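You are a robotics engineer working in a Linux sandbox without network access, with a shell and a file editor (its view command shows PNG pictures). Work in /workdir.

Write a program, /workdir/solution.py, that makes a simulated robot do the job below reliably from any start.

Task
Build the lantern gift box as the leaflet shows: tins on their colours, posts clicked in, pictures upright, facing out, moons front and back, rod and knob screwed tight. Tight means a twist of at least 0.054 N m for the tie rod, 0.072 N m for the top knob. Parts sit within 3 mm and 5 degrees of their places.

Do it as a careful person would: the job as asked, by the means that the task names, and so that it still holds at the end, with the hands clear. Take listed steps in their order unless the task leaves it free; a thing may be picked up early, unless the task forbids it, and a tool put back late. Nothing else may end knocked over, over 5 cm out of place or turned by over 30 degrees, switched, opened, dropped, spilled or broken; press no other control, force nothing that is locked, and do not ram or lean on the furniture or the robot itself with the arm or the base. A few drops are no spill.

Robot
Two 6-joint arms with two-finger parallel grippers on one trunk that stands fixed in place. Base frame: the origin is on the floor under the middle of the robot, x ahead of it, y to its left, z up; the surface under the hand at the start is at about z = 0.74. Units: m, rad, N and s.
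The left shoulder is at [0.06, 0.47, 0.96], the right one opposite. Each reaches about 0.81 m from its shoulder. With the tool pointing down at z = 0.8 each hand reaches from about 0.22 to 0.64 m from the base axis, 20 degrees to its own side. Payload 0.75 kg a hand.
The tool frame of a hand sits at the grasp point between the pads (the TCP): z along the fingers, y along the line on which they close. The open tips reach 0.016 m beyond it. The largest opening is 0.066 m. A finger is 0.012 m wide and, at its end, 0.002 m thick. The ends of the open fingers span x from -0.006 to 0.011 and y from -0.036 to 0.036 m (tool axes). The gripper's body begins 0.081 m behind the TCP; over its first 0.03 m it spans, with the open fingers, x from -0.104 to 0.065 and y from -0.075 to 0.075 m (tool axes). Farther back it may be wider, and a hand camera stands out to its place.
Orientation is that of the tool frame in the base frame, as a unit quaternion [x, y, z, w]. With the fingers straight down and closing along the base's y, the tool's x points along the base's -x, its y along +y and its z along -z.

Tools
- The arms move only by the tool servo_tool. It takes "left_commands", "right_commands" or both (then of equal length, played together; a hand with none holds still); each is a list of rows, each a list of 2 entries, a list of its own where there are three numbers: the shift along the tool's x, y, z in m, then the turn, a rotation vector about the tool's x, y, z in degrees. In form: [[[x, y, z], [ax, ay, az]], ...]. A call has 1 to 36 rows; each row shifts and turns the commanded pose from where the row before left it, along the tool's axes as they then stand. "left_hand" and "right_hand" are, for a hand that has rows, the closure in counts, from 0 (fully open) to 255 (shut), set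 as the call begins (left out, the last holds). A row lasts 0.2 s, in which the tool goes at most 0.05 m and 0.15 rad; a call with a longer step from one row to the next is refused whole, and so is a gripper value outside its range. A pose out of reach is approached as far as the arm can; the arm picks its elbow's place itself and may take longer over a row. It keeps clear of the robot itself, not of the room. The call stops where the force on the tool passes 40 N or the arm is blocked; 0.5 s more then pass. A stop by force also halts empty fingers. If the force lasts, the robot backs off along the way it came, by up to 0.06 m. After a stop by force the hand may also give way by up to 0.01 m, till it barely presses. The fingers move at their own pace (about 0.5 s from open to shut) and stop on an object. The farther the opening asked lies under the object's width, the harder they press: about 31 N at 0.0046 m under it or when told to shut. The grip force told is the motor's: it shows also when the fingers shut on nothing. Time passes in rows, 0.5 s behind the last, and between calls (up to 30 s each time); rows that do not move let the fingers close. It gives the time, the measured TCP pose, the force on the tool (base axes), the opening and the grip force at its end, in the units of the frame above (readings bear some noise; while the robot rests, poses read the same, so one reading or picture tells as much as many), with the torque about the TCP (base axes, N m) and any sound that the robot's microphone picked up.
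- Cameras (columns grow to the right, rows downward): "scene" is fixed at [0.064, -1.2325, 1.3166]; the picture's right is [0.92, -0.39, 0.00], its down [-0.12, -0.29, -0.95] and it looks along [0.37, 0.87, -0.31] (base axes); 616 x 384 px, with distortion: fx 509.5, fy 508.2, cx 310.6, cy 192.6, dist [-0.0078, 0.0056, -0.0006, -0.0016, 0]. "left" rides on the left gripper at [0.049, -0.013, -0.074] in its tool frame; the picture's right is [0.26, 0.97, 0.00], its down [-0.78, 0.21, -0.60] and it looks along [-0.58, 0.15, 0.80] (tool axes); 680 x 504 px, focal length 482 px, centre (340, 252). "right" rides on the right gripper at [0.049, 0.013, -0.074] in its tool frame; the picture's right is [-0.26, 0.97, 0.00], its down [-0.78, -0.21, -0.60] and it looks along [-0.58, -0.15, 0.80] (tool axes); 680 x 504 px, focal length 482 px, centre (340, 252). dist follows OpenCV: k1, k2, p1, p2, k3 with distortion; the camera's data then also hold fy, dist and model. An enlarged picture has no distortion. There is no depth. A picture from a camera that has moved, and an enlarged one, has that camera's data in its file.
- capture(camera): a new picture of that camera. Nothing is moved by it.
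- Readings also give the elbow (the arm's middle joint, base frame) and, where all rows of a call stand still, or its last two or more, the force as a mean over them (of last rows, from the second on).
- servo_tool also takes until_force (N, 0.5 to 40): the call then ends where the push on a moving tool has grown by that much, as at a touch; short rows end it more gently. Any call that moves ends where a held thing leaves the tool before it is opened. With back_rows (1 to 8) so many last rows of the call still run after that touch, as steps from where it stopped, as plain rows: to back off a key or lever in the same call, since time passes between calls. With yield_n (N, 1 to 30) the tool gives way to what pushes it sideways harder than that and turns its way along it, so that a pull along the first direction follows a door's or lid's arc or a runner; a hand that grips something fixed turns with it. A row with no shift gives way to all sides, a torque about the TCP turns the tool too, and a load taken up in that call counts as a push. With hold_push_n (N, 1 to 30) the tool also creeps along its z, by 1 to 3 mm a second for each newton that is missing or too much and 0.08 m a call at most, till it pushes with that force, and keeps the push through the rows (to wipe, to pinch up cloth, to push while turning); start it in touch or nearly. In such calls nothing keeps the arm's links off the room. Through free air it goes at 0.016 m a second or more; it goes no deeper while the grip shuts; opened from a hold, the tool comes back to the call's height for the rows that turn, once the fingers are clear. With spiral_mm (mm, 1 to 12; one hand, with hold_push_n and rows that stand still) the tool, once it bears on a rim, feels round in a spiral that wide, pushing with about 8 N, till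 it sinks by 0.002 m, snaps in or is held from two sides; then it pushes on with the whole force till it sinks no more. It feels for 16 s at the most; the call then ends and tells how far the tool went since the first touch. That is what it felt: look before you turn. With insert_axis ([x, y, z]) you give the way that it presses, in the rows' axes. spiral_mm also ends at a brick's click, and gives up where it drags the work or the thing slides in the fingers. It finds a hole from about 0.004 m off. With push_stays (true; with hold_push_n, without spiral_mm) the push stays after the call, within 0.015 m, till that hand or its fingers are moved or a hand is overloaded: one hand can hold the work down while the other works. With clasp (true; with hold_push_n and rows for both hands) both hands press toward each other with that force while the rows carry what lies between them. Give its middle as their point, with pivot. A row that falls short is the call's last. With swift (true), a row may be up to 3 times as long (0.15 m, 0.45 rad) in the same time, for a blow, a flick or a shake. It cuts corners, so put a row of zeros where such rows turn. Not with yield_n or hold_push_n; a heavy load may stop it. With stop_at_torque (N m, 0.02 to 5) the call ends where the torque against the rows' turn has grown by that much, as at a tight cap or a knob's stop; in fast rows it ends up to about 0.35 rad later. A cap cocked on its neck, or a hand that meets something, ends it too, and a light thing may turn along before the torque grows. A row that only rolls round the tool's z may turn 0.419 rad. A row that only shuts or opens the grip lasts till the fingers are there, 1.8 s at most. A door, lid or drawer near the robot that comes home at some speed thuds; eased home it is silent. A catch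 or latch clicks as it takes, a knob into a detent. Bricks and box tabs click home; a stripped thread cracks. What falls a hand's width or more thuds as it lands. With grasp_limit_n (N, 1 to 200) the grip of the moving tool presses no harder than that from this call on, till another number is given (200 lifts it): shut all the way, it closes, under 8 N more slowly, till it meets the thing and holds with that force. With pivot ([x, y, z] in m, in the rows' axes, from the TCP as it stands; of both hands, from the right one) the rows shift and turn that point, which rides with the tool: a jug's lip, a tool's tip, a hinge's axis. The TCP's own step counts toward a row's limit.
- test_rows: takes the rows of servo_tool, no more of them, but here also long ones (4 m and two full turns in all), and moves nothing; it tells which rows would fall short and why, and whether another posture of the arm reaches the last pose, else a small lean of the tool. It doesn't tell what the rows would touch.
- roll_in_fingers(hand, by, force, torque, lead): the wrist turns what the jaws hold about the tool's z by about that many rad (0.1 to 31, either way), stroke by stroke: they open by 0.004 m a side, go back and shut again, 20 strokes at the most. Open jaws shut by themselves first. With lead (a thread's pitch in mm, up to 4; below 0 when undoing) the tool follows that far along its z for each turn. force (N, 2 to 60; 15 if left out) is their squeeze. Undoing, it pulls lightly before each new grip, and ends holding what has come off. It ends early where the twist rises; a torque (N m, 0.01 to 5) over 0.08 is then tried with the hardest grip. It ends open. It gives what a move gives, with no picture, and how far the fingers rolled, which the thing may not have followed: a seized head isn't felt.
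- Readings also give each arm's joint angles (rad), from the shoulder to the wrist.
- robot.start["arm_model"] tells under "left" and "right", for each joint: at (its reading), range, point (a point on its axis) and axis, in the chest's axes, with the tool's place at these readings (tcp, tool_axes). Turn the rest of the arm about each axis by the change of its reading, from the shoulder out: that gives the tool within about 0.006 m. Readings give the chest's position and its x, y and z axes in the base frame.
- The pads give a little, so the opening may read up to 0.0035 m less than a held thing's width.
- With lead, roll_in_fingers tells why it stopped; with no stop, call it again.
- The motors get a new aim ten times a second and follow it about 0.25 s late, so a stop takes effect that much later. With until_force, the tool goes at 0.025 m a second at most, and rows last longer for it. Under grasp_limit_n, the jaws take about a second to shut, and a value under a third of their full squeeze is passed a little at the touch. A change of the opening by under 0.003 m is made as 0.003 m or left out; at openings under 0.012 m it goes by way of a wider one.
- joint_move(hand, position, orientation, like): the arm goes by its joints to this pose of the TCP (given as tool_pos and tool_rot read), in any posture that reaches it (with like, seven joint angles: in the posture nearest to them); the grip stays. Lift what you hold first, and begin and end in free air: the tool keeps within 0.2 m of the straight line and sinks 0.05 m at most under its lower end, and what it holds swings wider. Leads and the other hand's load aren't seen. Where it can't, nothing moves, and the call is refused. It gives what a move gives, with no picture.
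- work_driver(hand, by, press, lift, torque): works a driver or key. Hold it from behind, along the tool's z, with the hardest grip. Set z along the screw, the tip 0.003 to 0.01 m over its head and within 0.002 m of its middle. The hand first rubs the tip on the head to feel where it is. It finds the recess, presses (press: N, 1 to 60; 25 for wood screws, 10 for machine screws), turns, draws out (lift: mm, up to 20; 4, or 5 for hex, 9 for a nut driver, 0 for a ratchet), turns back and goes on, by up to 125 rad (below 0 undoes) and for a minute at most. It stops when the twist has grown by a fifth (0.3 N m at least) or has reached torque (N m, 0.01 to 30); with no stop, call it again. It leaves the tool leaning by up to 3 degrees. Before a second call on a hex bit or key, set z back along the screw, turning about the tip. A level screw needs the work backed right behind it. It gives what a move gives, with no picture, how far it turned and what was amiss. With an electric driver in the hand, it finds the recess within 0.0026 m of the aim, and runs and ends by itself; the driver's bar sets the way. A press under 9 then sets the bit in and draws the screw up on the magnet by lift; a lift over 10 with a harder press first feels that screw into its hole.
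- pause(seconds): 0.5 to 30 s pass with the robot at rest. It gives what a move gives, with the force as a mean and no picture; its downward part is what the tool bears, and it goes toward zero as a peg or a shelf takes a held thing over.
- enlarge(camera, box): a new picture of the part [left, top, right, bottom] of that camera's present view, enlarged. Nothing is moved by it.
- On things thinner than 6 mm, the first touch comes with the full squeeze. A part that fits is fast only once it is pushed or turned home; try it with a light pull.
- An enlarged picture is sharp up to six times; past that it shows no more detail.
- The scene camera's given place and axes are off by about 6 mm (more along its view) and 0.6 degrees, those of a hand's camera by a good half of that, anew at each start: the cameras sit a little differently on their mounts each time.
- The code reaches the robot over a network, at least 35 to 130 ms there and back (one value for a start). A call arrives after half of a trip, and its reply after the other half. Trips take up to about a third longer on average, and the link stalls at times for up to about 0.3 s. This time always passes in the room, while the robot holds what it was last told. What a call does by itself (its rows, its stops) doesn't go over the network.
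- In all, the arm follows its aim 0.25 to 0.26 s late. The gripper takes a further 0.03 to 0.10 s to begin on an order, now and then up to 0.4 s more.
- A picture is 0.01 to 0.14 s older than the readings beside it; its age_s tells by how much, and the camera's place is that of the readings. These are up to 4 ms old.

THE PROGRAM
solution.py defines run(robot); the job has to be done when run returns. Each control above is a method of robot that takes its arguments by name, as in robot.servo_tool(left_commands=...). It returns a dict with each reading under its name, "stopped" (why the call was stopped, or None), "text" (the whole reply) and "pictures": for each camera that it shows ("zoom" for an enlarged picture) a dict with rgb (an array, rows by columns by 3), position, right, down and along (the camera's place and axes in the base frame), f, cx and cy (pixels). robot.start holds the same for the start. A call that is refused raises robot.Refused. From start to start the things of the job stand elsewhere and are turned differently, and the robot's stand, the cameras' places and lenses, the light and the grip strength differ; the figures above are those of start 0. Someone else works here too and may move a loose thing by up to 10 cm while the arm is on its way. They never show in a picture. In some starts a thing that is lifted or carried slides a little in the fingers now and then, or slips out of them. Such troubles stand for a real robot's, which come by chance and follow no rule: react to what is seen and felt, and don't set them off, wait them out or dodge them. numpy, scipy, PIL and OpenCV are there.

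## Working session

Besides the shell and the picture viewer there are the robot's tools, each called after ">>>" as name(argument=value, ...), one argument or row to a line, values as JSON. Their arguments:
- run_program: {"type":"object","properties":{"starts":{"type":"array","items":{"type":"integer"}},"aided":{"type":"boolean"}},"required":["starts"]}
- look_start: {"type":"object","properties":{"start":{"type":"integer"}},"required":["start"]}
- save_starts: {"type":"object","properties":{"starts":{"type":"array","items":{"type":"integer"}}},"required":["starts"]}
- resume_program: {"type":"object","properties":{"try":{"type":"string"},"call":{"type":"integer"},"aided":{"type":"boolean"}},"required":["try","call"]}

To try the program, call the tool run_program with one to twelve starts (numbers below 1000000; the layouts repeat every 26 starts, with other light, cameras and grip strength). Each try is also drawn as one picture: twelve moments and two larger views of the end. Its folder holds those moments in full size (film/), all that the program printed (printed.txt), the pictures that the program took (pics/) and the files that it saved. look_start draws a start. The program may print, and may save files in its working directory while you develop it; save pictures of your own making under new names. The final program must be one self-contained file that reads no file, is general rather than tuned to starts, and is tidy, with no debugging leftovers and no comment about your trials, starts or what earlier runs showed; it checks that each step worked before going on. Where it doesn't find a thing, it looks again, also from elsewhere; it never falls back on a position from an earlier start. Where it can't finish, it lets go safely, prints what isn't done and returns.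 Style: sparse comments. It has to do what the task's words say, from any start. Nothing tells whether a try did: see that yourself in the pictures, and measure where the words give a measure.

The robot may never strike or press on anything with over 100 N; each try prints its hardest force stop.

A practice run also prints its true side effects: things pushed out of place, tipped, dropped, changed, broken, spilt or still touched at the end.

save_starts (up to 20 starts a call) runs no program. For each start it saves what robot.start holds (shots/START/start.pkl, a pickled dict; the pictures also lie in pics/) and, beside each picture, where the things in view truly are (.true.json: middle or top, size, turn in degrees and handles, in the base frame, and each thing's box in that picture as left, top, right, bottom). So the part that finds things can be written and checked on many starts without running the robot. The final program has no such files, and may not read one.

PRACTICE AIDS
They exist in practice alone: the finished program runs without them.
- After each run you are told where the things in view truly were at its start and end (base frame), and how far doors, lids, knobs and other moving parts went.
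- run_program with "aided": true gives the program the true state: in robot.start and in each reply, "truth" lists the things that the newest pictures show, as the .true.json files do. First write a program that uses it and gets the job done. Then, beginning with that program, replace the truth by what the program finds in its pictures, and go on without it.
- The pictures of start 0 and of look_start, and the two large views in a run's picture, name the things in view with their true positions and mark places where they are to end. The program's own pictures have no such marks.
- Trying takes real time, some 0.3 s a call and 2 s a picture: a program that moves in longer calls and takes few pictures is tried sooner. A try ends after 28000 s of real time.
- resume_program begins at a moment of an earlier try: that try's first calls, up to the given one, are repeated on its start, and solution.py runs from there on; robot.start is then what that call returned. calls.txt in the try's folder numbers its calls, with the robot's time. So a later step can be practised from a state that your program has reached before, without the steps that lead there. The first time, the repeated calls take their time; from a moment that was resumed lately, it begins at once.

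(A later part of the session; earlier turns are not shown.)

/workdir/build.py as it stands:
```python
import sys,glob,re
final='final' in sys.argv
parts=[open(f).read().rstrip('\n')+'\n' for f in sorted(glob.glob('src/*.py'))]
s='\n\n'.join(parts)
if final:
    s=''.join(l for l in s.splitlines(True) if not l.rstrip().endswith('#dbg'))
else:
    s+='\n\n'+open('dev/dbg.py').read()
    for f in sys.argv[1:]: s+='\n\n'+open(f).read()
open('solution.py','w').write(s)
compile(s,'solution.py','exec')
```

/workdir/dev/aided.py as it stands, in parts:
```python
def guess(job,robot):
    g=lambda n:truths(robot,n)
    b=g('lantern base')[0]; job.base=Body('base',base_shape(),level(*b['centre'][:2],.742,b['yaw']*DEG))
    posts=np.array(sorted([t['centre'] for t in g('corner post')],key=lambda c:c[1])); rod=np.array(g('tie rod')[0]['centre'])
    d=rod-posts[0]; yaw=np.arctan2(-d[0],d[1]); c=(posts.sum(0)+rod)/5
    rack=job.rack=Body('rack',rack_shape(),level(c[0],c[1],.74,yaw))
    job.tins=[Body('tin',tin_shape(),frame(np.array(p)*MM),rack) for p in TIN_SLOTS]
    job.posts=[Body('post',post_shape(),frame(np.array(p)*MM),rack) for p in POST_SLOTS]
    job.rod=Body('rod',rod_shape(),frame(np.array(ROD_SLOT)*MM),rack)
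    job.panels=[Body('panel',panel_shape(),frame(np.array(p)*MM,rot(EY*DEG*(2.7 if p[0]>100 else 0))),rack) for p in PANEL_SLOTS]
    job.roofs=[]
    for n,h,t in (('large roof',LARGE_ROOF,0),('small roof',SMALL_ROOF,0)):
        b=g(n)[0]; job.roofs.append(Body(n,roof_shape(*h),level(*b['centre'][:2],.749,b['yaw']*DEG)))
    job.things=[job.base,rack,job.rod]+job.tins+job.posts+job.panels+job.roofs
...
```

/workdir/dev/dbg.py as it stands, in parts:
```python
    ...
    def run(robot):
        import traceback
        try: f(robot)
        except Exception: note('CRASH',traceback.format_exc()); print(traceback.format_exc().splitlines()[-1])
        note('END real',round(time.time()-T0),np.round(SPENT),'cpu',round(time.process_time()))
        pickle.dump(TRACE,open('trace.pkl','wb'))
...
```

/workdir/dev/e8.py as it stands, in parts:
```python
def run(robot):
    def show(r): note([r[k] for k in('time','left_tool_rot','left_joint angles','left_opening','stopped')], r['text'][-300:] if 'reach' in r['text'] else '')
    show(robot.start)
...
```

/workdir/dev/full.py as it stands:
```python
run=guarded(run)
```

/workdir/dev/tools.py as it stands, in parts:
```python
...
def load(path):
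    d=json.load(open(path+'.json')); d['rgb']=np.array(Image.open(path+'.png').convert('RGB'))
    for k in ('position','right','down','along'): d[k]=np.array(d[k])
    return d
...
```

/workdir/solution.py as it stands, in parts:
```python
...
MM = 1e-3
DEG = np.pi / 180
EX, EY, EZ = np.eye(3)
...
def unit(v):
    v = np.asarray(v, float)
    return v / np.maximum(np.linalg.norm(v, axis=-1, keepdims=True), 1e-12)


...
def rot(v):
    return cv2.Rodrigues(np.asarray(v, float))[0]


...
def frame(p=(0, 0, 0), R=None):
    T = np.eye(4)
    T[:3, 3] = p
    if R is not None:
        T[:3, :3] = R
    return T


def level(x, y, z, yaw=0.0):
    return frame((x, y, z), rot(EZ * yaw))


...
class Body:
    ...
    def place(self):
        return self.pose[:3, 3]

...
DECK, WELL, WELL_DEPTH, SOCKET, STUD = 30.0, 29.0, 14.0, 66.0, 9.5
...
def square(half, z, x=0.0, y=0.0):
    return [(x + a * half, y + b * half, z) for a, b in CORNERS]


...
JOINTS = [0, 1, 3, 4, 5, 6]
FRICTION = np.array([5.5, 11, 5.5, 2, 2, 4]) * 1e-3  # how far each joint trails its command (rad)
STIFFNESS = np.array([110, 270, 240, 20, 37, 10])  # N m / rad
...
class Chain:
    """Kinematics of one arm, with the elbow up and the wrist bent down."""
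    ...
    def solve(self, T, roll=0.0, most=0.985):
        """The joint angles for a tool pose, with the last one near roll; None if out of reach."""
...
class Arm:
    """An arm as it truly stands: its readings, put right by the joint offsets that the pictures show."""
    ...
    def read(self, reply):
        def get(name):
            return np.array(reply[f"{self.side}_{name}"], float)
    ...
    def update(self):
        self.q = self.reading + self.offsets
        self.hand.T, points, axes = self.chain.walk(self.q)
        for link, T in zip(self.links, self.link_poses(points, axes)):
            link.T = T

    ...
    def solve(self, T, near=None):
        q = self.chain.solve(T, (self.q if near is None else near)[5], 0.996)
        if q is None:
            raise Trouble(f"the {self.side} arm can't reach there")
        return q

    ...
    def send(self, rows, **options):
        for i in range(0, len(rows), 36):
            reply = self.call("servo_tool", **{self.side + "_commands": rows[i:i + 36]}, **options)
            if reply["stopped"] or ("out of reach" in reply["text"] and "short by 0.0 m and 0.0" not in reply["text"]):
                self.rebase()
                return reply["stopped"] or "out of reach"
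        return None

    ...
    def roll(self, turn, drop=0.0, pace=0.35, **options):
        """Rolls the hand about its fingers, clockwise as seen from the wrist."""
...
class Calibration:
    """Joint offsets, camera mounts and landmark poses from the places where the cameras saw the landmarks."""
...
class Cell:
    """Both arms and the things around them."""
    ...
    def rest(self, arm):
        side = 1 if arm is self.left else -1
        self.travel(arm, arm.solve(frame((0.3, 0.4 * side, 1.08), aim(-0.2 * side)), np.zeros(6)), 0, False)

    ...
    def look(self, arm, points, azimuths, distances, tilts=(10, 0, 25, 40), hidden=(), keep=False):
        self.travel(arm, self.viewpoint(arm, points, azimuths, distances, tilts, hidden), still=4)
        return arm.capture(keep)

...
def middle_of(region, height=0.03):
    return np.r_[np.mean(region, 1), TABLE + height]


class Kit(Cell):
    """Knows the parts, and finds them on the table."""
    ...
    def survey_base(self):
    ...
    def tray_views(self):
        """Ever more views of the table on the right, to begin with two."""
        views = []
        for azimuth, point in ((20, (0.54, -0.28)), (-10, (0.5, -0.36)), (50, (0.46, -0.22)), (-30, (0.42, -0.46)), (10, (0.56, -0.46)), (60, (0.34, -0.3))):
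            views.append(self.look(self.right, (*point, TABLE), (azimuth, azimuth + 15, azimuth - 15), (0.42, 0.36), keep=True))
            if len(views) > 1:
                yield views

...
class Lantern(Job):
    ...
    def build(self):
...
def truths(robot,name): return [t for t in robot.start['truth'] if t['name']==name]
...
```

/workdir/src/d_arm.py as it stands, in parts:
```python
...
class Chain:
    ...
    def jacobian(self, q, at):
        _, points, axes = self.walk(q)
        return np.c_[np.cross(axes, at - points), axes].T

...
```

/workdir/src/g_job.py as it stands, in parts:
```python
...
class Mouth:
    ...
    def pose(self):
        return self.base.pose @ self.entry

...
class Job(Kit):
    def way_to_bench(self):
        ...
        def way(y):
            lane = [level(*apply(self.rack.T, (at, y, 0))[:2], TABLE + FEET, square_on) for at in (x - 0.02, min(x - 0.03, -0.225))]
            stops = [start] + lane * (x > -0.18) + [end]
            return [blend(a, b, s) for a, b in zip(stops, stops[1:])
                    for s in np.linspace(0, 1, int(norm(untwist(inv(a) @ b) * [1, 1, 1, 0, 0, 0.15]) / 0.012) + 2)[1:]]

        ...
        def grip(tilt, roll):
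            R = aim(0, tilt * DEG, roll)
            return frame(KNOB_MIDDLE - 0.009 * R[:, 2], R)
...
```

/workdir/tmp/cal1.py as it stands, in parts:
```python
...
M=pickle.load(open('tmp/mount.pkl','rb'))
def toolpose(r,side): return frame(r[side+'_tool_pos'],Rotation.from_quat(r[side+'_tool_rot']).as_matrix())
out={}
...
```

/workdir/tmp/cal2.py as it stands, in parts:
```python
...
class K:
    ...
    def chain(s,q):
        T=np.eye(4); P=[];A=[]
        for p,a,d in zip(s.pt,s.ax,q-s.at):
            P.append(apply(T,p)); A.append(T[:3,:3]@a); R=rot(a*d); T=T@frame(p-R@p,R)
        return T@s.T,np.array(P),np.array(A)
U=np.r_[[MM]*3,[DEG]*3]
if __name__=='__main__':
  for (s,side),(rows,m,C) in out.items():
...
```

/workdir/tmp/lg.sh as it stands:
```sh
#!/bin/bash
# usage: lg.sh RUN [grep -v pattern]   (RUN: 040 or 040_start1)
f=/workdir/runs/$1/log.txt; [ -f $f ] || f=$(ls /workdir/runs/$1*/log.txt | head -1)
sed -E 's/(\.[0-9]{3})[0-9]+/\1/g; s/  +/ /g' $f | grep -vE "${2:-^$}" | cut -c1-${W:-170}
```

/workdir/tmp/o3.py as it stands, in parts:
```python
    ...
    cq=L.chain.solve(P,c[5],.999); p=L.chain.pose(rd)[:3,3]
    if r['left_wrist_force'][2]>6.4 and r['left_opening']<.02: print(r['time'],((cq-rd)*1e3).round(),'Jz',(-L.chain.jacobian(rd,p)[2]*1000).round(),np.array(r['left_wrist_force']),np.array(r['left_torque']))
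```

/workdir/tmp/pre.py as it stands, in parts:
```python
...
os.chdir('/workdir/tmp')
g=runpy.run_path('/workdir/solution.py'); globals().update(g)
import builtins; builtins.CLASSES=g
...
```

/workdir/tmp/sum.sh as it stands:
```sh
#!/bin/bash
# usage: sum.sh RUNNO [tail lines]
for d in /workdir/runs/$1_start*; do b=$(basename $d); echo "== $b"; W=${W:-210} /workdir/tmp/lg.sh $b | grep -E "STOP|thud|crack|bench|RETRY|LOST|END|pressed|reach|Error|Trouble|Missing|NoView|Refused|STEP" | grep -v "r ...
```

```bash
cd /workdir; sed -i 's/stops = \[start\] + lane \* (x > -0.18) + \[end\]/stops = [start, *lane, end] if x > -0.18 else [start, end]/' src/g_job.py; python build.py dev/aided.py dev/full.py
cat > dev/dry.py <<'E'
# kinematic dry run: python dev/dry.py LAYOUT...
import sys,os,glob,json,pickle,time,traceback
os.environ['OMP_NUM_THREADS']=os.environ['OPENBLAS_NUM_THREADS']='1'
os.makedirs('/workdir/tmp/dry%d'%os.getpid(),exist_ok=True); os.chdir('/workdir/tmp/dry%d'%os.getpid())
exec(compile(open('/workdir/solution.py').read(),'/workdir/solution.py','exec'))
class Mock:
    class Refused(Exception): pass
    def __init__(s,n):
        s.start=pickle.load(open(f'/workdir/shots/{n}/start.pkl','rb')); s.n=n
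        s.chain={k:Chain(s.start,k) for k in('left','right')}
        s.q={k:np.array(s.start[k+'_joint angles'])[JOINTS] for k in s.chain}
        s.open={k:.066 for k in s.chain}; s.time=0; s.width=0.02
        T={}
        for f in glob.glob(f'/workdir/shots/{n}/pics/*.true.json'):
            d=json.load(open(f)); d=d if isinstance(d,list) else d.get('things',d)
            for t in d: T[(t['name'],tuple(t['centre']))]=t
        s.start['truth']=list(T.values())
    def servo_tool(s,**a):
        for k in s.chain:
            if k+'_commands' in a:
                T=s.chain[k].pose(s.q[k])
                for d,r in a[k+'_commands']:
                    T=T@frame(d,rot(np.array(r)*DEG)); c=s.chain[k]
                    lim=c.limits; c.limits=lim+[-.2,.2]; q=c.solve(T,s.q[k][5],1.0); c.limits=lim
                    if q is not None: s.q[k]=q
                s.time+=.2*len(a[k+'_commands'])+.5
            if k+'_hand' in a: s.open[k]=(1-a[k+'_hand']/255)*.066 or s.width
        r={'stopped':None,'text':'heard: snap'}
        for k,c in s.chain.items():
            T=c.pose(s.q[k]); q7=np.zeros(7); q7[JOINTS]=s.q[k]
            r.update({k+'_tool_pos':T[:3,3],k+'_tool_rot':Rotation.from_matrix(T[:3,:3]).as_quat(),k+'_joint angles':q7,k+'_wrist_force':np.zeros(3),k+'_torque':np.zeros(3),k+'_opening':s.open[k]})
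        return r
FRICTION*=1e-3; STIFFNESS=STIFFNESS*100
save=snap=lambda *a:None
Arm.capture=lambda s,keep=False:None
Kit.confirm=lambda s,*a,**k:True
Cell.watch=Job.inspect=Cell.measure_mount=lambda s,*a,**k:None
Cell.sight=lambda s,*a,**k:True
Calibration.solve=lambda s:None
_take=Job.take
def take(s,arm,part,*a,**k):
    arm.robot.width={'tin':.0385,'post':.017,'rod':.011,'panel':.002,'large roof':.0434,'small roof':.031,'knob':.027}[part.name]
    return _take(s,arm,part,*a,**k)
Job.take=take
def screw(s,arm,goal,width,*a):
    arm.load.parent,arm.load.T,arm.load=s.base,goal,None; arm.grip(width+.02)
    arm.roll(-2.7-arm.wound); arm.roll(2.7-arm.wound)
Job.screw=screw
def layout(job,robot):
    g=lambda n:truths(robot,n)
    b=g('lantern base')[0]; job.base.T=level(*b['centre'][:2],.742,b['yaw']*DEG)
    posts=np.array([t['centre'] for t in g('corner post')]+[g('tie rod')[0]['centre']]); yaw=(g('tie rod')[0]['yaw']+90)*DEG
    c=np.array(g('tie rod')[0]['centre'])-rot(EZ*yaw)@(0,.104,0)
    job.rack.T=level(c[0],c[1],.74,yaw)
    for r in job.roofs:
        b=g(r.name)[0]; r.T=level(*b['centre'][:2],.749,b['yaw']*DEG)
    job.things=[job.base,job.rack,job.rod]+job.tins+job.posts+job.panels+job.roofs
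    job.tins=job.tins[::-1]; job.moons=[job.panels[1],job.panels[3]]
    w=np.array(square(WELL,DECK-WELL_DEPTH))*MM; job.wells=w[[3,2,1,0]]; job.front=unit((job.wells[0]+job.wells[1])*[1,1,0])
    rng=np.random.default_rng(robot.n)
    job.knob.T=frame((job.roofs[0].place[0]-.14,job.roofs[0].place[1]-.11,.749))
def survey(job):
    robot=job.left.robot; layout(job,robot); keep=job.things
    job.discover=lambda arm,body,targets,stances,region,azimuths,hidden=():(job.look(arm,middle_of(region,.05),(azimuths[0],azimuths[0]+15,azimuths[0]-15),(.42,.37),(0,10,20),hidden),layout(job,robot))[0]
    job.sort_colours=lambda *a:[0,1,2,3]; job.orient_base=lambda:None
    job.rest(job.right); job.rest(job.left)
    job.survey_base(); layout(job,robot)
Lantern.survey=survey
Kit.find_roofs=lambda s,r:next(s.tray_views())
Kit.find_knob=lambda s:s.things.append(s.knob)
if __name__=='__main__':
  for n in map(int,sys.argv[1:]):
    r=Mock(n); t=time.time(); job=Lantern(r)
    try: job.build(); print(n,'ok',job.done,round(r.time),round(time.time()-t),flush=True)
    except Exception as e:
        print(n,'FAIL',job.done,repr(e),[f'{f.name}:{f.lineno}' for f in traceback.extract_tb(e.__traceback__)][-5:],flush=True)
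E
timeout 500 python dev/dry.py 7
```

```text
7 FAIL 11 Trouble("a panel doesn't find its grooves") ['<module>:74', 'build:1968', 'place_panel:1844', 'slot_panel:1823']
```

```bash
cd /workdir; sed -i 's/; STIFFNESS=STIFFNESS\*100//' dev/dry.py; (timeout 570 python dev/dry.py 0 1 2 3 4 5 6 7 8 9 10 11 12 > tmp/dryA.txt 2>&1 &) ; timeout 570 python dev/dry.py 13 14 15 16 17 18 19 20 21 22 23 24 25 > tmp/dryB.txt 2>&1; sleep 5; cat tmp/dryA.txt tmp/dryB.txt
```

```text
0 FAIL 10 Trouble("the rod doesn't find its thread") ['<module>:74', 'build:1968', 'place_rod:1739', 'seek:1691']
1 FAIL 10 Trouble("the rod doesn't find its thread") ['<module>:74', 'build:1968', 'place_rod:1739', 'seek:1691']
2 FAIL 10 Trouble("the rod doesn't find its thread") ['<module>:74', 'build:1968', 'place_rod:1739', 'seek:1691']
3 FAIL 10 Trouble("the rod doesn't find its thread") ['<module>:74', 'build:1968', 'place_rod:1739', 'seek:1691']
4 FAIL 10 Trouble("the rod doesn't find its thread") ['<module>:74', 'build:1968', 'place_rod:1739', 'seek:1691']
5 FAIL 10 Trouble("the rod doesn't find its thread") ['<module>:74', 'build:1968', 'place_rod:1739', 'seek:1691']
6 FAIL 10 Trouble("the rod doesn't find its thread") ['<module>:74', 'build:1968', 'place_rod:1739', 'seek:1691']
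7 FAIL 10 Trouble("the rod doesn't find its thread") ['<module>:74', 'build:1968', 'place_rod:1739', 'seek:1691']
8 FAIL 10 Trouble("the rod doesn't find its thread") ['<module>:74', 'build:1968', 'place_rod:1739', 'seek:1691']
9 FAIL 10 Trouble("the rod doesn't find its thread") ['<module>:74', 'build:1968', 'place_rod:1739', 'seek:1691']
10 FAIL 10 Trouble("the rod doesn't find its thread") ['<module>:74', 'build:1968', 'place_rod:1739', 'seek:1691']
13 FAIL 10 Trouble("the rod doesn't find its thread") ['<module>:74', 'build:1968', 'place_rod:1739', 'seek:1691']
14 FAIL 10 Trouble("the rod doesn't find its thread") ['<module>:74', 'build:1968', 'place_rod:1739', 'seek:1691']
15 FAIL 10 Trouble("the rod doesn't find its thread") ['<module>:74', 'build:1968', 'place_rod:1739', 'seek:1691']
16 FAIL 10 Trouble("the rod doesn't find its thread") ['<module>:74', 'build:1968', 'place_rod:1739', 'seek:1691']
17 FAIL 10 Trouble("the rod doesn't find its thread") ['<module>:74', 'build:1968', 'place_rod:1739', 'seek:1691']
18 FAIL 10 Trouble("the rod doesn't find its thread") ['<module>:74', 'build:1968', 'place_rod:1739', 'seek:1691']
19 FAIL 10 Trouble("the rod doesn't find its thread") ['<module>:74', 'build:1968', 'place_rod:1739', 'seek:1691']
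20 FAIL 10 Trouble("the rod doesn't find its thread") ['<module>:74', 'build:1968', 'place_rod:1739', 'seek:1691']
21 FAIL 10 Trouble("the rod doesn't find its thread") ['<module>:74', 'build:1968', 'place_rod:1739', 'seek:1691']
22 FAIL 10 Trouble("the rod doesn't find its thread") ['<module>:74', 'build:1968', 'place_rod:1739', 'seek:1691']
23 FAIL 10 Trouble("the rod doesn't find its thread") ['<module>:74', 'build:1968', 'place_rod:1739', 'seek:1691']
24 FAIL 10 Trouble("the rod doesn't find its thread") ['<module>:74', 'build:1968', 'place_rod:1739', 'seek:1691']
25 FAIL 10 Trouble("the rod doesn't find its thread") ['<module>:74', 'build:1968', 'place_rod:1739', 'seek:1691']
```

```bash
cd /workdir; python - <<'E'
s=open('dev/dry.py').read()
s=s.replace("save=snap=","Arm.strain=lambda s,f,at:np.linalg.solve(s.chain.jacobian(s.q,at),np.r_[f*[1e-4,1e-4,5e-4],0,0,0])\nsave=snap=")
open('dev/dry.py','w').write(s)
E
timeout 400 python -c "
import cProfile,pstats,sys,runpy
sys.argv=['x','7']
cProfile.run('runpy.run_path(\"/workdir/dev/dry.py\",run_name=\"__main__\")','/workdir/tmp/prof')
pstats.Stats('/workdir/tmp/prof').sort_stats('cumtime').print_stats(32)
" | cut -c1-150 | grep -v "^$" | head -42
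```

```text
7 ok 18 710 40
Sun Dec 27 19:57:24 2026    /workdir/tmp/prof
         16890281 function calls (16692309 primitive calls) in 41.162 seconds
   Ordered by: cumulative time
   List reduced from 2453 to 32 due to restriction <32>
   ncalls  tottime  percall  cumtime  percall filename:lineno(function)
    382/1    0.006    0.000   41.163   41.163 {built-in method builtins.exec}
        1    0.000    0.000   41.163   41.163 <string>:1(<module>)
        1    0.000    0.000   41.163   41.163 <frozen runpy>:269(run_path)
        1    0.000    0.000   41.158   41.158 <frozen runpy>:91(_run_module_code)
        1    0.000    0.000   41.158   41.158 <frozen runpy>:65(_run_code)
        1    0.001    0.001   41.158   41.158 /workdir/dev/dry.py:1(<module>)
        1    0.001    0.001   40.319   40.319 /workdir/solution.py:1965(build)
    79/75    0.011    0.000   28.600    0.381 /workdir/solution.py:1078(travel)
       81    0.009    0.000   26.308    0.325 /workdir/solution.py:1027(route)
     9727    1.277    0.000   26.246    0.003 /workdir/solution.py:1006(gap)
     2206    0.003    0.000   24.113    0.011 {built-in method builtins.all}
     1114    0.013    0.000   24.110    0.022 /workdir/solution.py:1070(<genexpr>)
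      532    0.124    0.000   24.097    0.045 /workdir/solution.py:1038(free)
        4    0.001    0.000   15.139    3.785 /workdir/solution.py:1832(place_panel)
    77449    5.679    0.000   14.086    0.000 /workdir/solution.py:248(gap)
        8    0.001    0.000   11.217    1.402 /workdir/solution.py:1600(lead_in)
        4    0.001    0.000   10.381    2.595 /workdir/solution.py:1809(slot_panel)
   708943   10.139    0.000   10.139    0.000 {method 'reduce' of 'numpy.ufunc' objects}
       16    0.012    0.001    8.374    0.523 /workdir/solution.py:1584(observe)
        4    0.001    0.000    7.438    1.859 /workdir/solution.py:1626(place_tin)
        4    0.001    0.000    7.207    1.802 /workdir/solution.py:1638(place_post)
       16    0.000    0.000    6.783    0.424 /workdir/dev/dry.py:42(take)
       16    0.004    0.000    6.782    0.424 /workdir/solution.py:1554(take)
    11572    0.740    0.000    5.224    0.000 /workdir/solution.py:723(solve)
   153499    0.104    0.000    4.882    0.000 {method 'max' of 'numpy.ndarray' objects}
       31    0.037    0.001    4.502    0.145 /workdir/solution.py:1095(viewpoint)
    26856    2.006    0.000    4.239    0.000 /workdir/solution.py:703(walk)
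   210770    0.132    0.000    4.082    0.000 {method 'sum' of 'numpy.ndarray' objects}
      253    0.057    0.000    3.654    0.014 /workdir/solution.py:831(follow)
```

```bash
cd /workdir; cp solution.py tmp/sol_dry.py; sed -i "s#open('/workdir/solution.py').read()#open(os.environ.get('SOL','/workdir/solution.py')).read()#" dev/dry.py; (SOL=/workdir/tmp/sol_dry.py nohup python dev/dry.py $(seq 0 25) > tmp/dryA.txt 2>&1 &)
```

```text
(no output)
```

>>> run_program(
  starts=[33,34,36,38,43,48],
)

```text
start 33: the program ran to its end; ended at 1040 s after 572 calls; force stops 2, the hardest at 42 N; side effects: lb panel3 is still touched; picture: runs/046_start33/film.png
truly, at the start (base frame, m): lantern base middle [0.556, -0.121, 0.76], turned -3.0 degrees; tea tin middle [0.451, 0.116, 0.799], turned -87.0 degrees; tea tin middle [0.444, 0.252, 0.799], turned -87.0 degrees; tea tin middle [0.454, 0.048, 0.799], turned -87.0 degrees; tea tin middle [0.447, 0.184, 0.799], turned -87.0 degrees; moon panel middle [0.601, 0.225, 0.815], turned -87.0 degrees; blossom panel middle [0.607, 0.089, 0.815], turned -87.0 degrees; moon panel middle [0.663, 0.228, 0.815], turned -87.0 degrees; blossom panel middle [0.67, 0.092, 0.815], turned -87.0 degrees; large roof middle [0.624, -0.365, 0.775], turned -84.0 degrees; small roof middle [0.451, -0.34, 0.766], turned -84.0 degrees; corner post middle [0.521, 0.205, 0.825], turned -87.0 degrees; corner post middle [0.524, 0.153, 0.825], turned -87.0 degrees; corner post middle [0.526, 0.101, 0.825], turned -87.0 degrees; corner post middle [0.529, 0.049, 0.825], turned -87.0 degrees; tie rod middle [0.519, 0.257, 0.852], turned -87.0 degrees
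truly, at the end (base frame, m): lantern base middle [0.277, 0.005, 0.76], turned -2.0 degrees; tea tin middle [0.248, -0.023, 0.8], turned -92.0 degrees; tea tin middle [0.306, -0.025, 0.8], turned -136.0 degrees; tea tin middle [0.308, 0.033, 0.8], turned -137.0 degrees; tea tin middle [0.25, 0.035, 0.8], turned -137.0 degrees; moon panel middle [0.275, -0.06, 0.836], turned -2.0 degrees; blossom panel middle [0.343, 0.003, 0.836], turned 88.0 degrees; moon panel middle [0.28, 0.072, 0.836], turned 178.0 degrees; blossom panel middle [0.309, 0.276, 0.804], turned -89.0 degrees; large roof middle [0.624, -0.365, 0.775], turned -84.0 degrees; small roof middle [0.451, -0.34, 0.766], turned -84.0 degrees; corner post middle [0.209, -0.058, 0.83], turned 88.0 degrees; corner post middle [0.341, -0.063, 0.83], turned 178.0 degrees; corner post middle [0.214, 0.074, 0.83], turned -92.0 degrees; corner post middle [0.346, 0.069, 0.83], turned -93.0 degrees; tie rod middle [0.277, 0.005, 0.879], turned -61.0 degrees
<run_path>.Trouble: the left arm met something

start 34: the program ran to its end; ended at 985 s after 532 calls; force stops 2, the hardest at 42 N; side effects: lb panel2 is still touched; picture: runs/046_start34/film.png
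truly, at the start (base frame, m): lantern base middle [0.543, -0.003, 0.76], turned -96.0 degrees; tea tin middle [0.449, 0.223, 0.799], turned -92.0 degrees; tea tin middle [0.454, 0.359, 0.799], turned -92.0 degrees; tea tin middle [0.446, 0.155, 0.799], turned -92.0 degrees; tea tin middle [0.451, 0.291, 0.799], turned -92.0 degrees; moon panel middle [0.607, 0.319, 0.815], turned -92.0 degrees; blossom panel middle [0.602, 0.183, 0.815], turned -92.0 degrees; moon panel middle [0.67, 0.316, 0.815], turned -92.0 degrees; blossom panel middle [0.665, 0.181, 0.815], turned -92.0 degrees; large roof middle [0.62, -0.26, 0.775], turned -100.0 degrees; small roof middle [0.46, -0.19, 0.766], turned -100.0 degrees; corner post middle [0.527, 0.306, 0.825], turned -92.0 degrees; corner post middle [0.525, 0.254, 0.825], turned -92.0 degrees; corner post middle [0.523, 0.202, 0.825], turned -92.0 degrees; corner post middle [0.521, 0.15, 0.825], turned -92.0 degrees; tie rod middle [0.529, 0.358, 0.852], turned -92.0 degrees
truly, at the end (base frame, m): lantern base middle [0.282, 0.003, 0.76], turned -88.0 degrees; tea tin middle [0.253, 0.03, 0.8], turned -133.0 degrees; tea tin middle [0.312, -0.025, 0.8], turned -133.0 degrees; tea tin middle [0.311, 0.032, 0.8], turned -88.0 degrees; moon panel middle [0.348, 0.004, 0.836], turned 92.0 degrees; blossom panel middle [0.284, -0.063, 0.836], turned 1.0 degrees; moon panel middle [0.307, 0.278, 0.804], turned -88.0 degrees; blossom panel middle [0.665, 0.181, 0.815], turned -92.0 degrees; large roof middle [0.62, -0.26, 0.775], turned -100.0 degrees; small roof middle [0.46, -0.19, 0.766], turned -100.0 degrees; corner post middle [0.218, -0.065, 0.83], turned 91.0 degrees; corner post middle [0.35, -0.062, 0.83], turned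 91.0 degrees; corner post middle [0.215, 0.067, 0.83], turned -89.0 degrees; corner post middle [0.346, 0.07, 0.83], turned -88.0 degrees; tie rod middle [0.282, 0.003, 0.879], turned -74.0 degrees; top knob middle [0.424, -0.348, 0.755], turned -67.0 degrees
<run_path>.Trouble: the left arm met something

start 36: the program ran to its end; ended at 1561 s after 833 calls; force stops 0; side effects: none; picture: runs/046_start36/film.png
truly, at the start (base frame, m): lantern base middle [0.533, 0.001, 0.76], turned 88.0 degrees; tea tin middle [0.455, 0.226, 0.799], turned -90.0 degrees; tea tin middle [0.455, 0.362, 0.799], turned -90.0 degrees; tea tin middle [0.455, 0.158, 0.799], turned -90.0 degrees; tea tin middle [0.455, 0.294, 0.799], turned -90.0 degrees; moon panel middle [0.61, 0.328, 0.815], turned -90.0 degrees; blossom panel middle [0.61, 0.192, 0.815], turned -90.0 degrees; moon panel middle [0.673, 0.328, 0.815], turned -90.0 degrees; blossom panel middle [0.673, 0.192, 0.815], turned -90.0 degrees; large roof middle [0.64, -0.245, 0.775], turned -90.0 degrees; small roof middle [0.428, -0.168, 0.766], turned 96.0 degrees; corner post middle [0.53, 0.312, 0.825], turned -90.0 degrees; corner post middle [0.53, 0.26, 0.825], turned -90.0 degrees; corner post middle [0.53, 0.208, 0.825], turned -90.0 degrees; corner post middle [0.53, 0.156, 0.825], turned -90.0 degrees; tie rod middle [0.53, 0.364, 0.852], turned -90.0 degrees
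truly, at the end (base frame, m): lantern base middle [0.273, 0.005, 0.76], turned 90.0 degrees; blossom panel middle [0.274, -0.061, 0.836], turned 0.0 degrees; moon panel middle [0.208, 0.005, 0.836], turned -90.0 degrees; blossom panel middle [0.274, 0.071, 0.836], turned -180.0 degrees; large roof middle [0.274, 0.004, 0.92], turned 0.0 degrees; small roof middle [0.274, 0.004, 0.958], turned -180.0 degrees; corner post middle [0.208, -0.061, 0.83], turned 90.0 degrees; corner post middle [0.34, -0.061, 0.83], turned 90.0 degrees; corner post middle [0.207, 0.071, 0.83], turned -89.0 degrees; corner post middle [0.339, 0.071, 0.83], turned -89.0 degrees; tie rod middle [0.273, 0.005, 0.879], turned -75.0 degrees; top knob middle [0.273, 0.005, 0.994], turned -14.0 degrees

start 38: the program ran to its end; ended at 1051 s after 610 calls; force stops 1, the hardest at 46 N; side effects: lb panel2 is still touched; picture: runs/046_start38/film.png
truly, at the start (base frame, m): lantern base middle [0.492, -0.101, 0.76], turned -102.0 degrees; tea tin middle [0.468, 0.124, 0.799], turned -88.0 degrees; tea tin middle [0.462, 0.259, 0.799], turned -88.0 degrees; tea tin middle [0.471, 0.056, 0.799], turned -88.0 degrees; tea tin middle [0.465, 0.191, 0.799], turned -88.0 degrees; moon panel middle [0.619, 0.232, 0.815], turned -88.0 degrees; blossom panel middle [0.625, 0.096, 0.815], turned -88.0 degrees; moon panel middle [0.681, 0.235, 0.815], turned -88.0 degrees; blossom panel middle [0.687, 0.099, 0.815], turned -88.0 degrees; large roof middle [0.593, -0.395, 0.775], turned 89.0 degrees; small roof middle [0.425, -0.298, 0.766], turned 99.0 degrees; corner post middle [0.539, 0.213, 0.825], turned -88.0 degrees; corner post middle [0.542, 0.161, 0.825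], turned -88.0 degrees; corner post middle [0.544, 0.109, 0.825], turned -88.0 degrees; corner post middle [0.546, 0.057, 0.825], turned -88.0 degrees; tie rod middle [0.537, 0.265, 0.852], turned -88.0 degrees
truly, at the end (base frame, m): lantern base middle [0.273, 0.009, 0.76], turned -90.0 degrees; tea tin middle [0.243, 0.037, 0.8], turned -133.0 degrees; tea tin middle [0.301, 0.038, 0.8], turned -89.0 degrees; moon panel middle [0.338, 0.01, 0.836], turned 90.0 degrees; blossom panel middle [0.273, -0.057, 0.836], turned 0.0 degrees; moon panel middle [0.289, 0.276, 0.803], turned -119.0 degrees; blossom panel middle [0.688, 0.099, 0.815], turned -88.0 degrees; large roof middle [0.593, -0.395, 0.775], turned 89.0 degrees; small roof middle [0.425, -0.298, 0.766], turned 99.0 degrees; corner post middle [0.207, -0.057, 0.83], turned 90.0 degrees; corner post middle [0.339, -0.057, 0.83], turned -179.0 degrees; corner post middle [0.206, 0.075, 0.83], turned 179.0 degrees; corner post middle [0.338, 0.075, 0.83], turned 179.0 degrees; tie rod middle [0.273, 0.009, 0.879], turned -59.0 degrees; top knob middle [0.457, -0.396, 0.763], turned 116.0 degrees; lantern parts stand middle [0.572, 0.162, 0.753], turned -88.0 degrees
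<run_path>.Trouble: the left arm met something

start 43: the program ran to its end; ended at 1323 s after 756 calls; force stops 0; side effects: none; picture: runs/046_start43/film.png
truly, at the start (base frame, m): lantern base middle [0.527, -0.011, 0.76], turned -103.0 degrees; tea tin middle [0.446, 0.222, 0.799], turned -92.0 degrees; tea tin middle [0.451, 0.358, 0.799], turned -92.0 degrees; tea tin middle [0.443, 0.154, 0.799], turned -92.0 degrees; tea tin middle [0.448, 0.29, 0.799], turned -92.0 degrees; moon panel middle [0.605, 0.318, 0.815], turned -92.0 degrees; blossom panel middle [0.599, 0.182, 0.815], turned -92.0 degrees; moon panel middle [0.667, 0.315, 0.815], turned -92.0 degrees; blossom panel middle [0.662, 0.179, 0.815], turned -92.0 degrees; large roof middle [0.64, -0.245, 0.775], turned -90.0 degrees; small roof middle [0.424, -0.194, 0.766], turned 87.0 degrees; corner post middle [0.524, 0.305, 0.825], turned -92.0 degrees; corner post middle [0.522, 0.253, 0.825], turned -92.0 degrees; corner post middle [0.52, 0.201, 0.825], turned -92.0 degrees; corner post middle [0.518, 0.149, 0.825], turned -92.0 degrees; tie rod middle [0.526, 0.357, 0.852], turned -92.0 degrees
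truly, at the end (base frame, m): lantern base middle [0.274, -0.002, 0.76], turned -90.0 degrees; moon panel middle [0.34, -0.003, 0.836], turned 90.0 degrees; blossom panel middle [0.274, 0.064, 0.836], turned 180.0 degrees; large roof middle [0.273, -0.003, 0.92], turned 0.0 degrees; small roof middle [0.273, -0.003, 0.959], turned -180.0 degrees; corner post middle [0.34, -0.069, 0.83], turned 90.0 degrees; corner post middle [0.208, 0.064, 0.83], turned -89.0 degrees; corner post middle [0.34, 0.063, 0.83], turned -90.0 degrees; tie rod middle [0.274, -0.002, 0.879], turned -75.0 degrees; top knob middle [0.364, -0.297, 0.754], turned -53.0 degrees; roof board middle [0.575, -0.245, 0.747], turned -90.0 degrees; lantern parts stand middle [0.552, 0.252, 0.753], turned -93.0 degrees
<run_path>.Trouble: the knob won't stand

start 48: the program ran to its end; ended at 1051 s after 596 calls; force stops 0; side effects: none; picture: runs/046_start48/film.png
truly, at the start (base frame, m): lantern base middle [0.572, -0.053, 0.76], turned -93.0 degrees; tea tin middle [0.472, 0.164, 0.799], turned -90.0 degrees; tea tin middle [0.473, 0.3, 0.799], turned -90.0 degrees; tea tin middle [0.471, 0.096, 0.799], turned -90.0 degrees; tea tin middle [0.472, 0.232, 0.799], turned -90.0 degrees; moon panel middle [0.628, 0.265, 0.815], turned -90.0 degrees; blossom panel middle [0.627, 0.129, 0.815], turned -90.0 degrees; moon panel middle [0.69, 0.265, 0.815], turned -90.0 degrees; blossom panel middle [0.69, 0.129, 0.815], turned -90.0 degrees; large roof middle [0.622, -0.364, 0.775], turned -12.0 degrees; small roof middle [0.431, -0.3, 0.766], turned -97.0 degrees; corner post middle [0.548, 0.25, 0.825], turned -90.0 degrees; corner post middle [0.547, 0.198,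 0.825], turned -90.0 degrees; corner post middle [0.547, 0.146, 0.825], turned -90.0 degrees; corner post middle [0.546, 0.094, 0.825], turned -90.0 degrees; tie rod middle [0.548, 0.302, 0.852], turned -90.0 degrees
truly, at the end (base frame, m): lantern base middle [0.289, 0.004, 0.76], turned -89.0 degrees; tea tin middle [0.26, 0.031, 0.8], turned -133.0 degrees; tea tin middle [0.317, 0.034, 0.8], turned -88.0 degrees; moon panel middle [0.355, 0.005, 0.836], turned 91.0 degrees; blossom panel middle [0.291, -0.062, 0.836], turned 1.0 degrees; moon panel middle [0.694, 0.278, 0.768], turned -93.0 degrees; blossom panel middle [0.689, 0.129, 0.815], turned -91.0 degrees; large roof middle [0.622, -0.364, 0.775], turned -12.0 degrees; small roof middle [0.431, -0.3, 0.766], turned -97.0 degrees; corner post middle [0.225, -0.064, 0.83], turned 91.0 degrees; corner post middle [0.357, -0.061, 0.83], turned -88.0 degrees; corner post middle [0.222, 0.068, 0.83], turned -88.0 degrees; corner post middle [0.354, 0.071, 0.83], turned 180.0 degrees; tie rod middle [0.289, 0.004, 0.879], turned -74.0 degrees; top knob middle [0.453, -0.432, 0.754], turned 28.0 degrees; lantern parts stand middle [0.577, 0.198, 0.753], turned -91.0 degrees
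<run_path>.Trouble: the left arm met something on its way
```

```bash
cd /workdir; cat tmp/dryA.txt | tr '\n' ';'; echo; tmp/sum.sh 046
```

```text
0 ok 18 715 35;1 ok 18 711 44;2 ok 18 707 52;3 ok 18 724 59;4 ok 18 715 38;5 ok 18 723 39;6 ok 18 721 66;7 ok 18 710 42;8 ok 18 723 35;9 ok 18 742 32;10 ok 18 751 50;11 ok 18 731 75;12 ok 18 712 29;13 ok 18 710 39;14 ok 18 715 38;15 ok 18 713 26;16 ok 18 724 30;17 ok 18 718 26;18 ok 18 721 28;19 ok 18 728 26;20 ok 18 715 21;21 ok 18 730 31;22 ok 18 708 22;23 ok 18 718 42;24 ok 18 728 21;25 ok 18 722 23;
== 046_start33
[35] STEP 1 the base
[67] bench [277.54 4.18 742.74] 90.135
[556] STEP 14 panel 4
[570] left servo_tool STOP stopped in row 9 (left hand): the force on the tool passed its limit at 41 N (the readings are from after the stop); the commanded pose is now the measured one 
[572] left servo_tool STOP stopped in row 2 (left hand): the force on the tool passed its limit at 42 N (the readings are from after the stop); the commanded pose is now the measured one 
<run_path>.Trouble: the left arm met something
[572] END real 621 [438. 51.] cpu 81
== 046_start34
[35] STEP 1 the base
[59] bench [278.68 -0.92 742.28] 90.464
[514] STEP 13 panel 3
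[530] left servo_tool STOP stopped in row 10 (left hand): the force on the tool passed its limit at 40 N (the readings are from after the stop); the commanded pose is now the measured one 
[532] left servo_tool STOP stopped in row 2 (left hand): the force on the tool passed its limit at 42 N (the readings are from after the stop); the commanded pose is now the measured one 
<run_path>.Trouble: the left arm met something
[532] END real 577 [414. 50.] cpu 66
== 046_start36
[37] STEP 1 the base
[64] bench [277.39 2.47 742.63] 89.963
[683] STEP 17 the top knob
[833] END real 1014 [746. 74.] cpu 133
== 046_start38
[35] STEP 1 the base
[57] bench [271.53 2.73 742.15] 90.240
[83] bench [278.87 5.8 742.38] 89.862
[594] STEP 13 panel 3
[610] left servo_tool STOP stopped in row 3 (left hand): the force on the tool passed its limit at 46 N (the readings are from after the stop); the commanded pose is now the measured one 
<run_path>.Trouble: the left arm met something
[610] END real 618 [437. 64.] cpu 74
== 046_start43
[37] STEP 1 the base
[68] bench [275.09 -1.28 742.67] 90.177
[283] STEP 10 the tie rod
[382] left servo_tool left hand out of reach, approached as far as the arm can: row 1 (row 1: the arm can't take that pose from this posture; short by 0.0 m and 0.052 rad)
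[675] STEP 17 the top knob
<run_path>.Trouble: the knob won't stand
[756] END real 756 [546. 80.] cpu 92
== 046_start48
[37] STEP 1 the base
[48] right servo_tool right hand out of reach, approached as far as the arm can: row 26 (row 26: the arm would meet the robot's body; short by 0.011 m and 0.0 rad)
[48] dragged out of reach [-0.5 -9.1 1.3] [-32.98 -90.37 17.42 0.69 -0.34 0.69]
[61] bench [311.78 -82.66 742.3 ] 89.540
[92] bench [273.65 7.93 742.36] 90.864
[123] bench [286.76 1.28 742.38] 89.047
[584] STEP 13 panel 3
[596] left servo_tool STOP stopped in row 4 (left hand): the held thing left the tool; the commanded pose is now the measured one 
<run_path>.Trouble: the left arm met something on its way
[596] END real 591 [425. 55.] cpu 69
```

```bash
cd /workdir; for r in 33 34 38 48; do echo "== $r"; W=250 tmp/lg.sh 046_start$r 'viewpoint|^ \[|sight|SAVED|\^\^|~~' | tac | awk '/STEP/{exit}{print}' | tac | grep -v "in run\|try: f\|Lantern(robot)\|in build\|step()" | head -32; done
```

```text
== 33
[556] side [0.21 0.01 0.77]
[556] choose panel (60, 7.0, 56) pick z [ 0.26 -0.69 -0.67] at [ 0. 40. 119.]
[559] confirm panel (59, 0.546) [ 2.64 -1.43 -0.02 -0.05 0.02 -0.19]
[562] settle 3 [-0.88 -1.3 -1.69] [-0.1 0.16 0.02]
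[564] settle 1 [ 0.7 0.29 -0.91] [-0.07 -0.22 0.08]
[565] gripped 8.200 [-1.35 -2.1 0.65 0.48 -0.17 -0.37]
[566] grip 40 45 18
[566] lifted 6.5 [-1.4 -0.2 -5.4]
[567] spot [0.29 0.28 0.74] 0.0
[569] inspect panel 2.0 (39, 0.619) [ 1.82 -0.05 -1.84 0.34 -1.82 0.06] [2.95 0.27 2.94 0.15 2.71 0.23]
[570] left servo_tool STOP stopped in row 9 (left hand): the force on the tool passed its limit at 41 N (the readings are from after the stop); the commanded pose is now the measured one 
[572] left servo_tool STOP stopped in row 2 (left hand): the force on the tool passed its limit at 42 N (the readings are from after the stop); the commanded pose is now the measured one 
[572] CRASH Traceback (most recent call last):
 File "solution.py", line 1843, in place_panel
 self.regrip(arm, panel, G)
 File "solution.py", line 1767, in regrip
 arm.settle(spot @ inv(panel.T), spot[:3, 3], (2, 2, 2), 2)
 File "solution.py", line 894, in settle
 raise Trouble(f"the {self.side} arm met something")
<run_path>.Trouble: the left arm met something

[572] END real 621 [438. 51.] cpu 81
== 34
[514] side [ 0.21 -0. 0.77]
[514] choose panel (46, 7.0, 78) pick z [ 0.21 -0.43 -0.88] at [ 0. 40. 119.]
[517] confirm panel (89, 0.649) [ 2.37 -6.03 0.04 -0.08 -0.04 -0.18]
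[520] settle 3 [ 0.52 -0.9 -0.55] [-0.1 0.2 -0.31]
[524] settle 3 [ 0.29 -0.24 1.09] [ 0.03 -0.03 -0.15]
[525] gripped 7.0 [ 0.13 1.37 -2.12 -0.27 0.02 0.2 ]
[526] grip 40 25 15
[526] lifted 2.3 [-3. -0.3 -2.9]
[527] spot [0.29 0.28 0.74] 0.0
[529] inspect panel 2.0 (72, 0.672) [-1.47 0.04 3.95 -0.68 2.65 -0.23] [1.07 0.25 1.51 0.1 1.08 0.19]
[530] left servo_tool STOP stopped in row 10 (left hand): the force on the tool passed its limit at 40 N (the readings are from after the stop); the commanded pose is now the measured one 
[532] left servo_tool STOP stopped in row 2 (left hand): the force on the tool passed its limit at 42 N (the readings are from after the stop); the commanded pose is now the measured one 
[532] CRASH Traceback (most recent call last):
 File "solution.py", line 1843, in place_panel
 self.regrip(arm, panel, G)
 File "solution.py", line 1767, in regrip
 arm.settle(spot @ inv(panel.T), spot[:3, 3], (2, 2, 2), 2)
 File "solution.py", line 894, in settle
 raise Trouble(f"the {self.side} arm met something")
<run_path>.Trouble: the left arm met something

[532] END real 577 [414. 50.] cpu 66
== 38
[594] side [0.21 0.01 0.77]
[594] choose panel (55, 7.0, 69) pick z [ 0.34 -0.41 -0.85] at [ 0. 40. 119.]
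[597] confirm panel (87, 0.776) [ 2.14 -5.3 -0.05 -0.23 -0. -0.23]
[599] settle 2 [-0.22 -1.17 -1.03] [ 0.04 -0. -0.42]
[603] settle 3 [ 0.34 0.13 -0.69] [-0.15 -0.05 0.12]
[604] gripped 9.2 [ 0.41 -1.82 -1.08 0.66 0.16 -0.25]
[605] grip 40 25 21
[605] lifted 3.8 [-2.1 0. -3.8]
[606] spot [0.29 0.28 0.74] -29.999
[608] inspect panel 1.799 (46, 0.547) [-0.33 -0.09 1.97 0.11 0.47 -0.08] [0.8 0.26 1.38 0.1 1. 0.22]
[610] left servo_tool STOP stopped in row 3 (left hand): the force on the tool passed its limit at 46 N (the readings are from after the stop); the commanded pose is now the measured one 
[610] CRASH Traceback (most recent call last):
 File "solution.py", line 1843, in place_panel
 self.regrip(arm, panel, G)
 File "solution.py", line 1767, in regrip
 arm.settle(spot @ inv(panel.T), spot[:3, 3], (2, 2, 2), 2)
 File "solution.py", line 894, in settle
 raise Trouble(f"the {self.side} arm met something")
<run_path>.Trouble: the left arm met something

[610] END real 618 [437. 64.] cpu 74
== 48
[584] side [0.22 0. 0.77]
[584] choose panel (56, 7.0, 66) pick z [ 0.32 -0.42 -0.85] at [ 0. 40. 119.]
[587] confirm panel (79, 0.686) [ 2.86 -5.19 0.07 0.12 0.07 -0.12]
[590] settle 3 [-0.35 1.03 -1.81] [-0.12 0.13 0.03]
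[592] settle 1 [ 0.16 -0.98 -0.2 ] [-0.04 -0.16 -0.14]
[593] gripped 10.399 [-0.08 0.23 0.25 0.14 0.05 -0.44]
[594] grip 40 25 21
[594] lifted 9.0 [ 1.6 -0.6 -4.7]
[595] spot [0.29 0.28 0.74] 0.0
[596] left servo_tool STOP stopped in row 4 (left hand): the held thing left the tool; the commanded pose is now the measured one 
[596] CRASH Traceback (most recent call last):
 File "solution.py", line 1843, in place_panel
 self.regrip(arm, panel, G)
 File "solution.py", line 1764, in regrip
 self.travel(arm, arm.solve(shifted(spot, EZ * 0.02) @ inv(panel.T), np.zeros(6)))
 File "solution.py", line 1093, in travel
 raise Trouble(f"the {arm.side} arm met something on its way")
<run_path>.Trouble: the left arm met something on its way

[596] END real 591 [425. 55.] cpu 69
```

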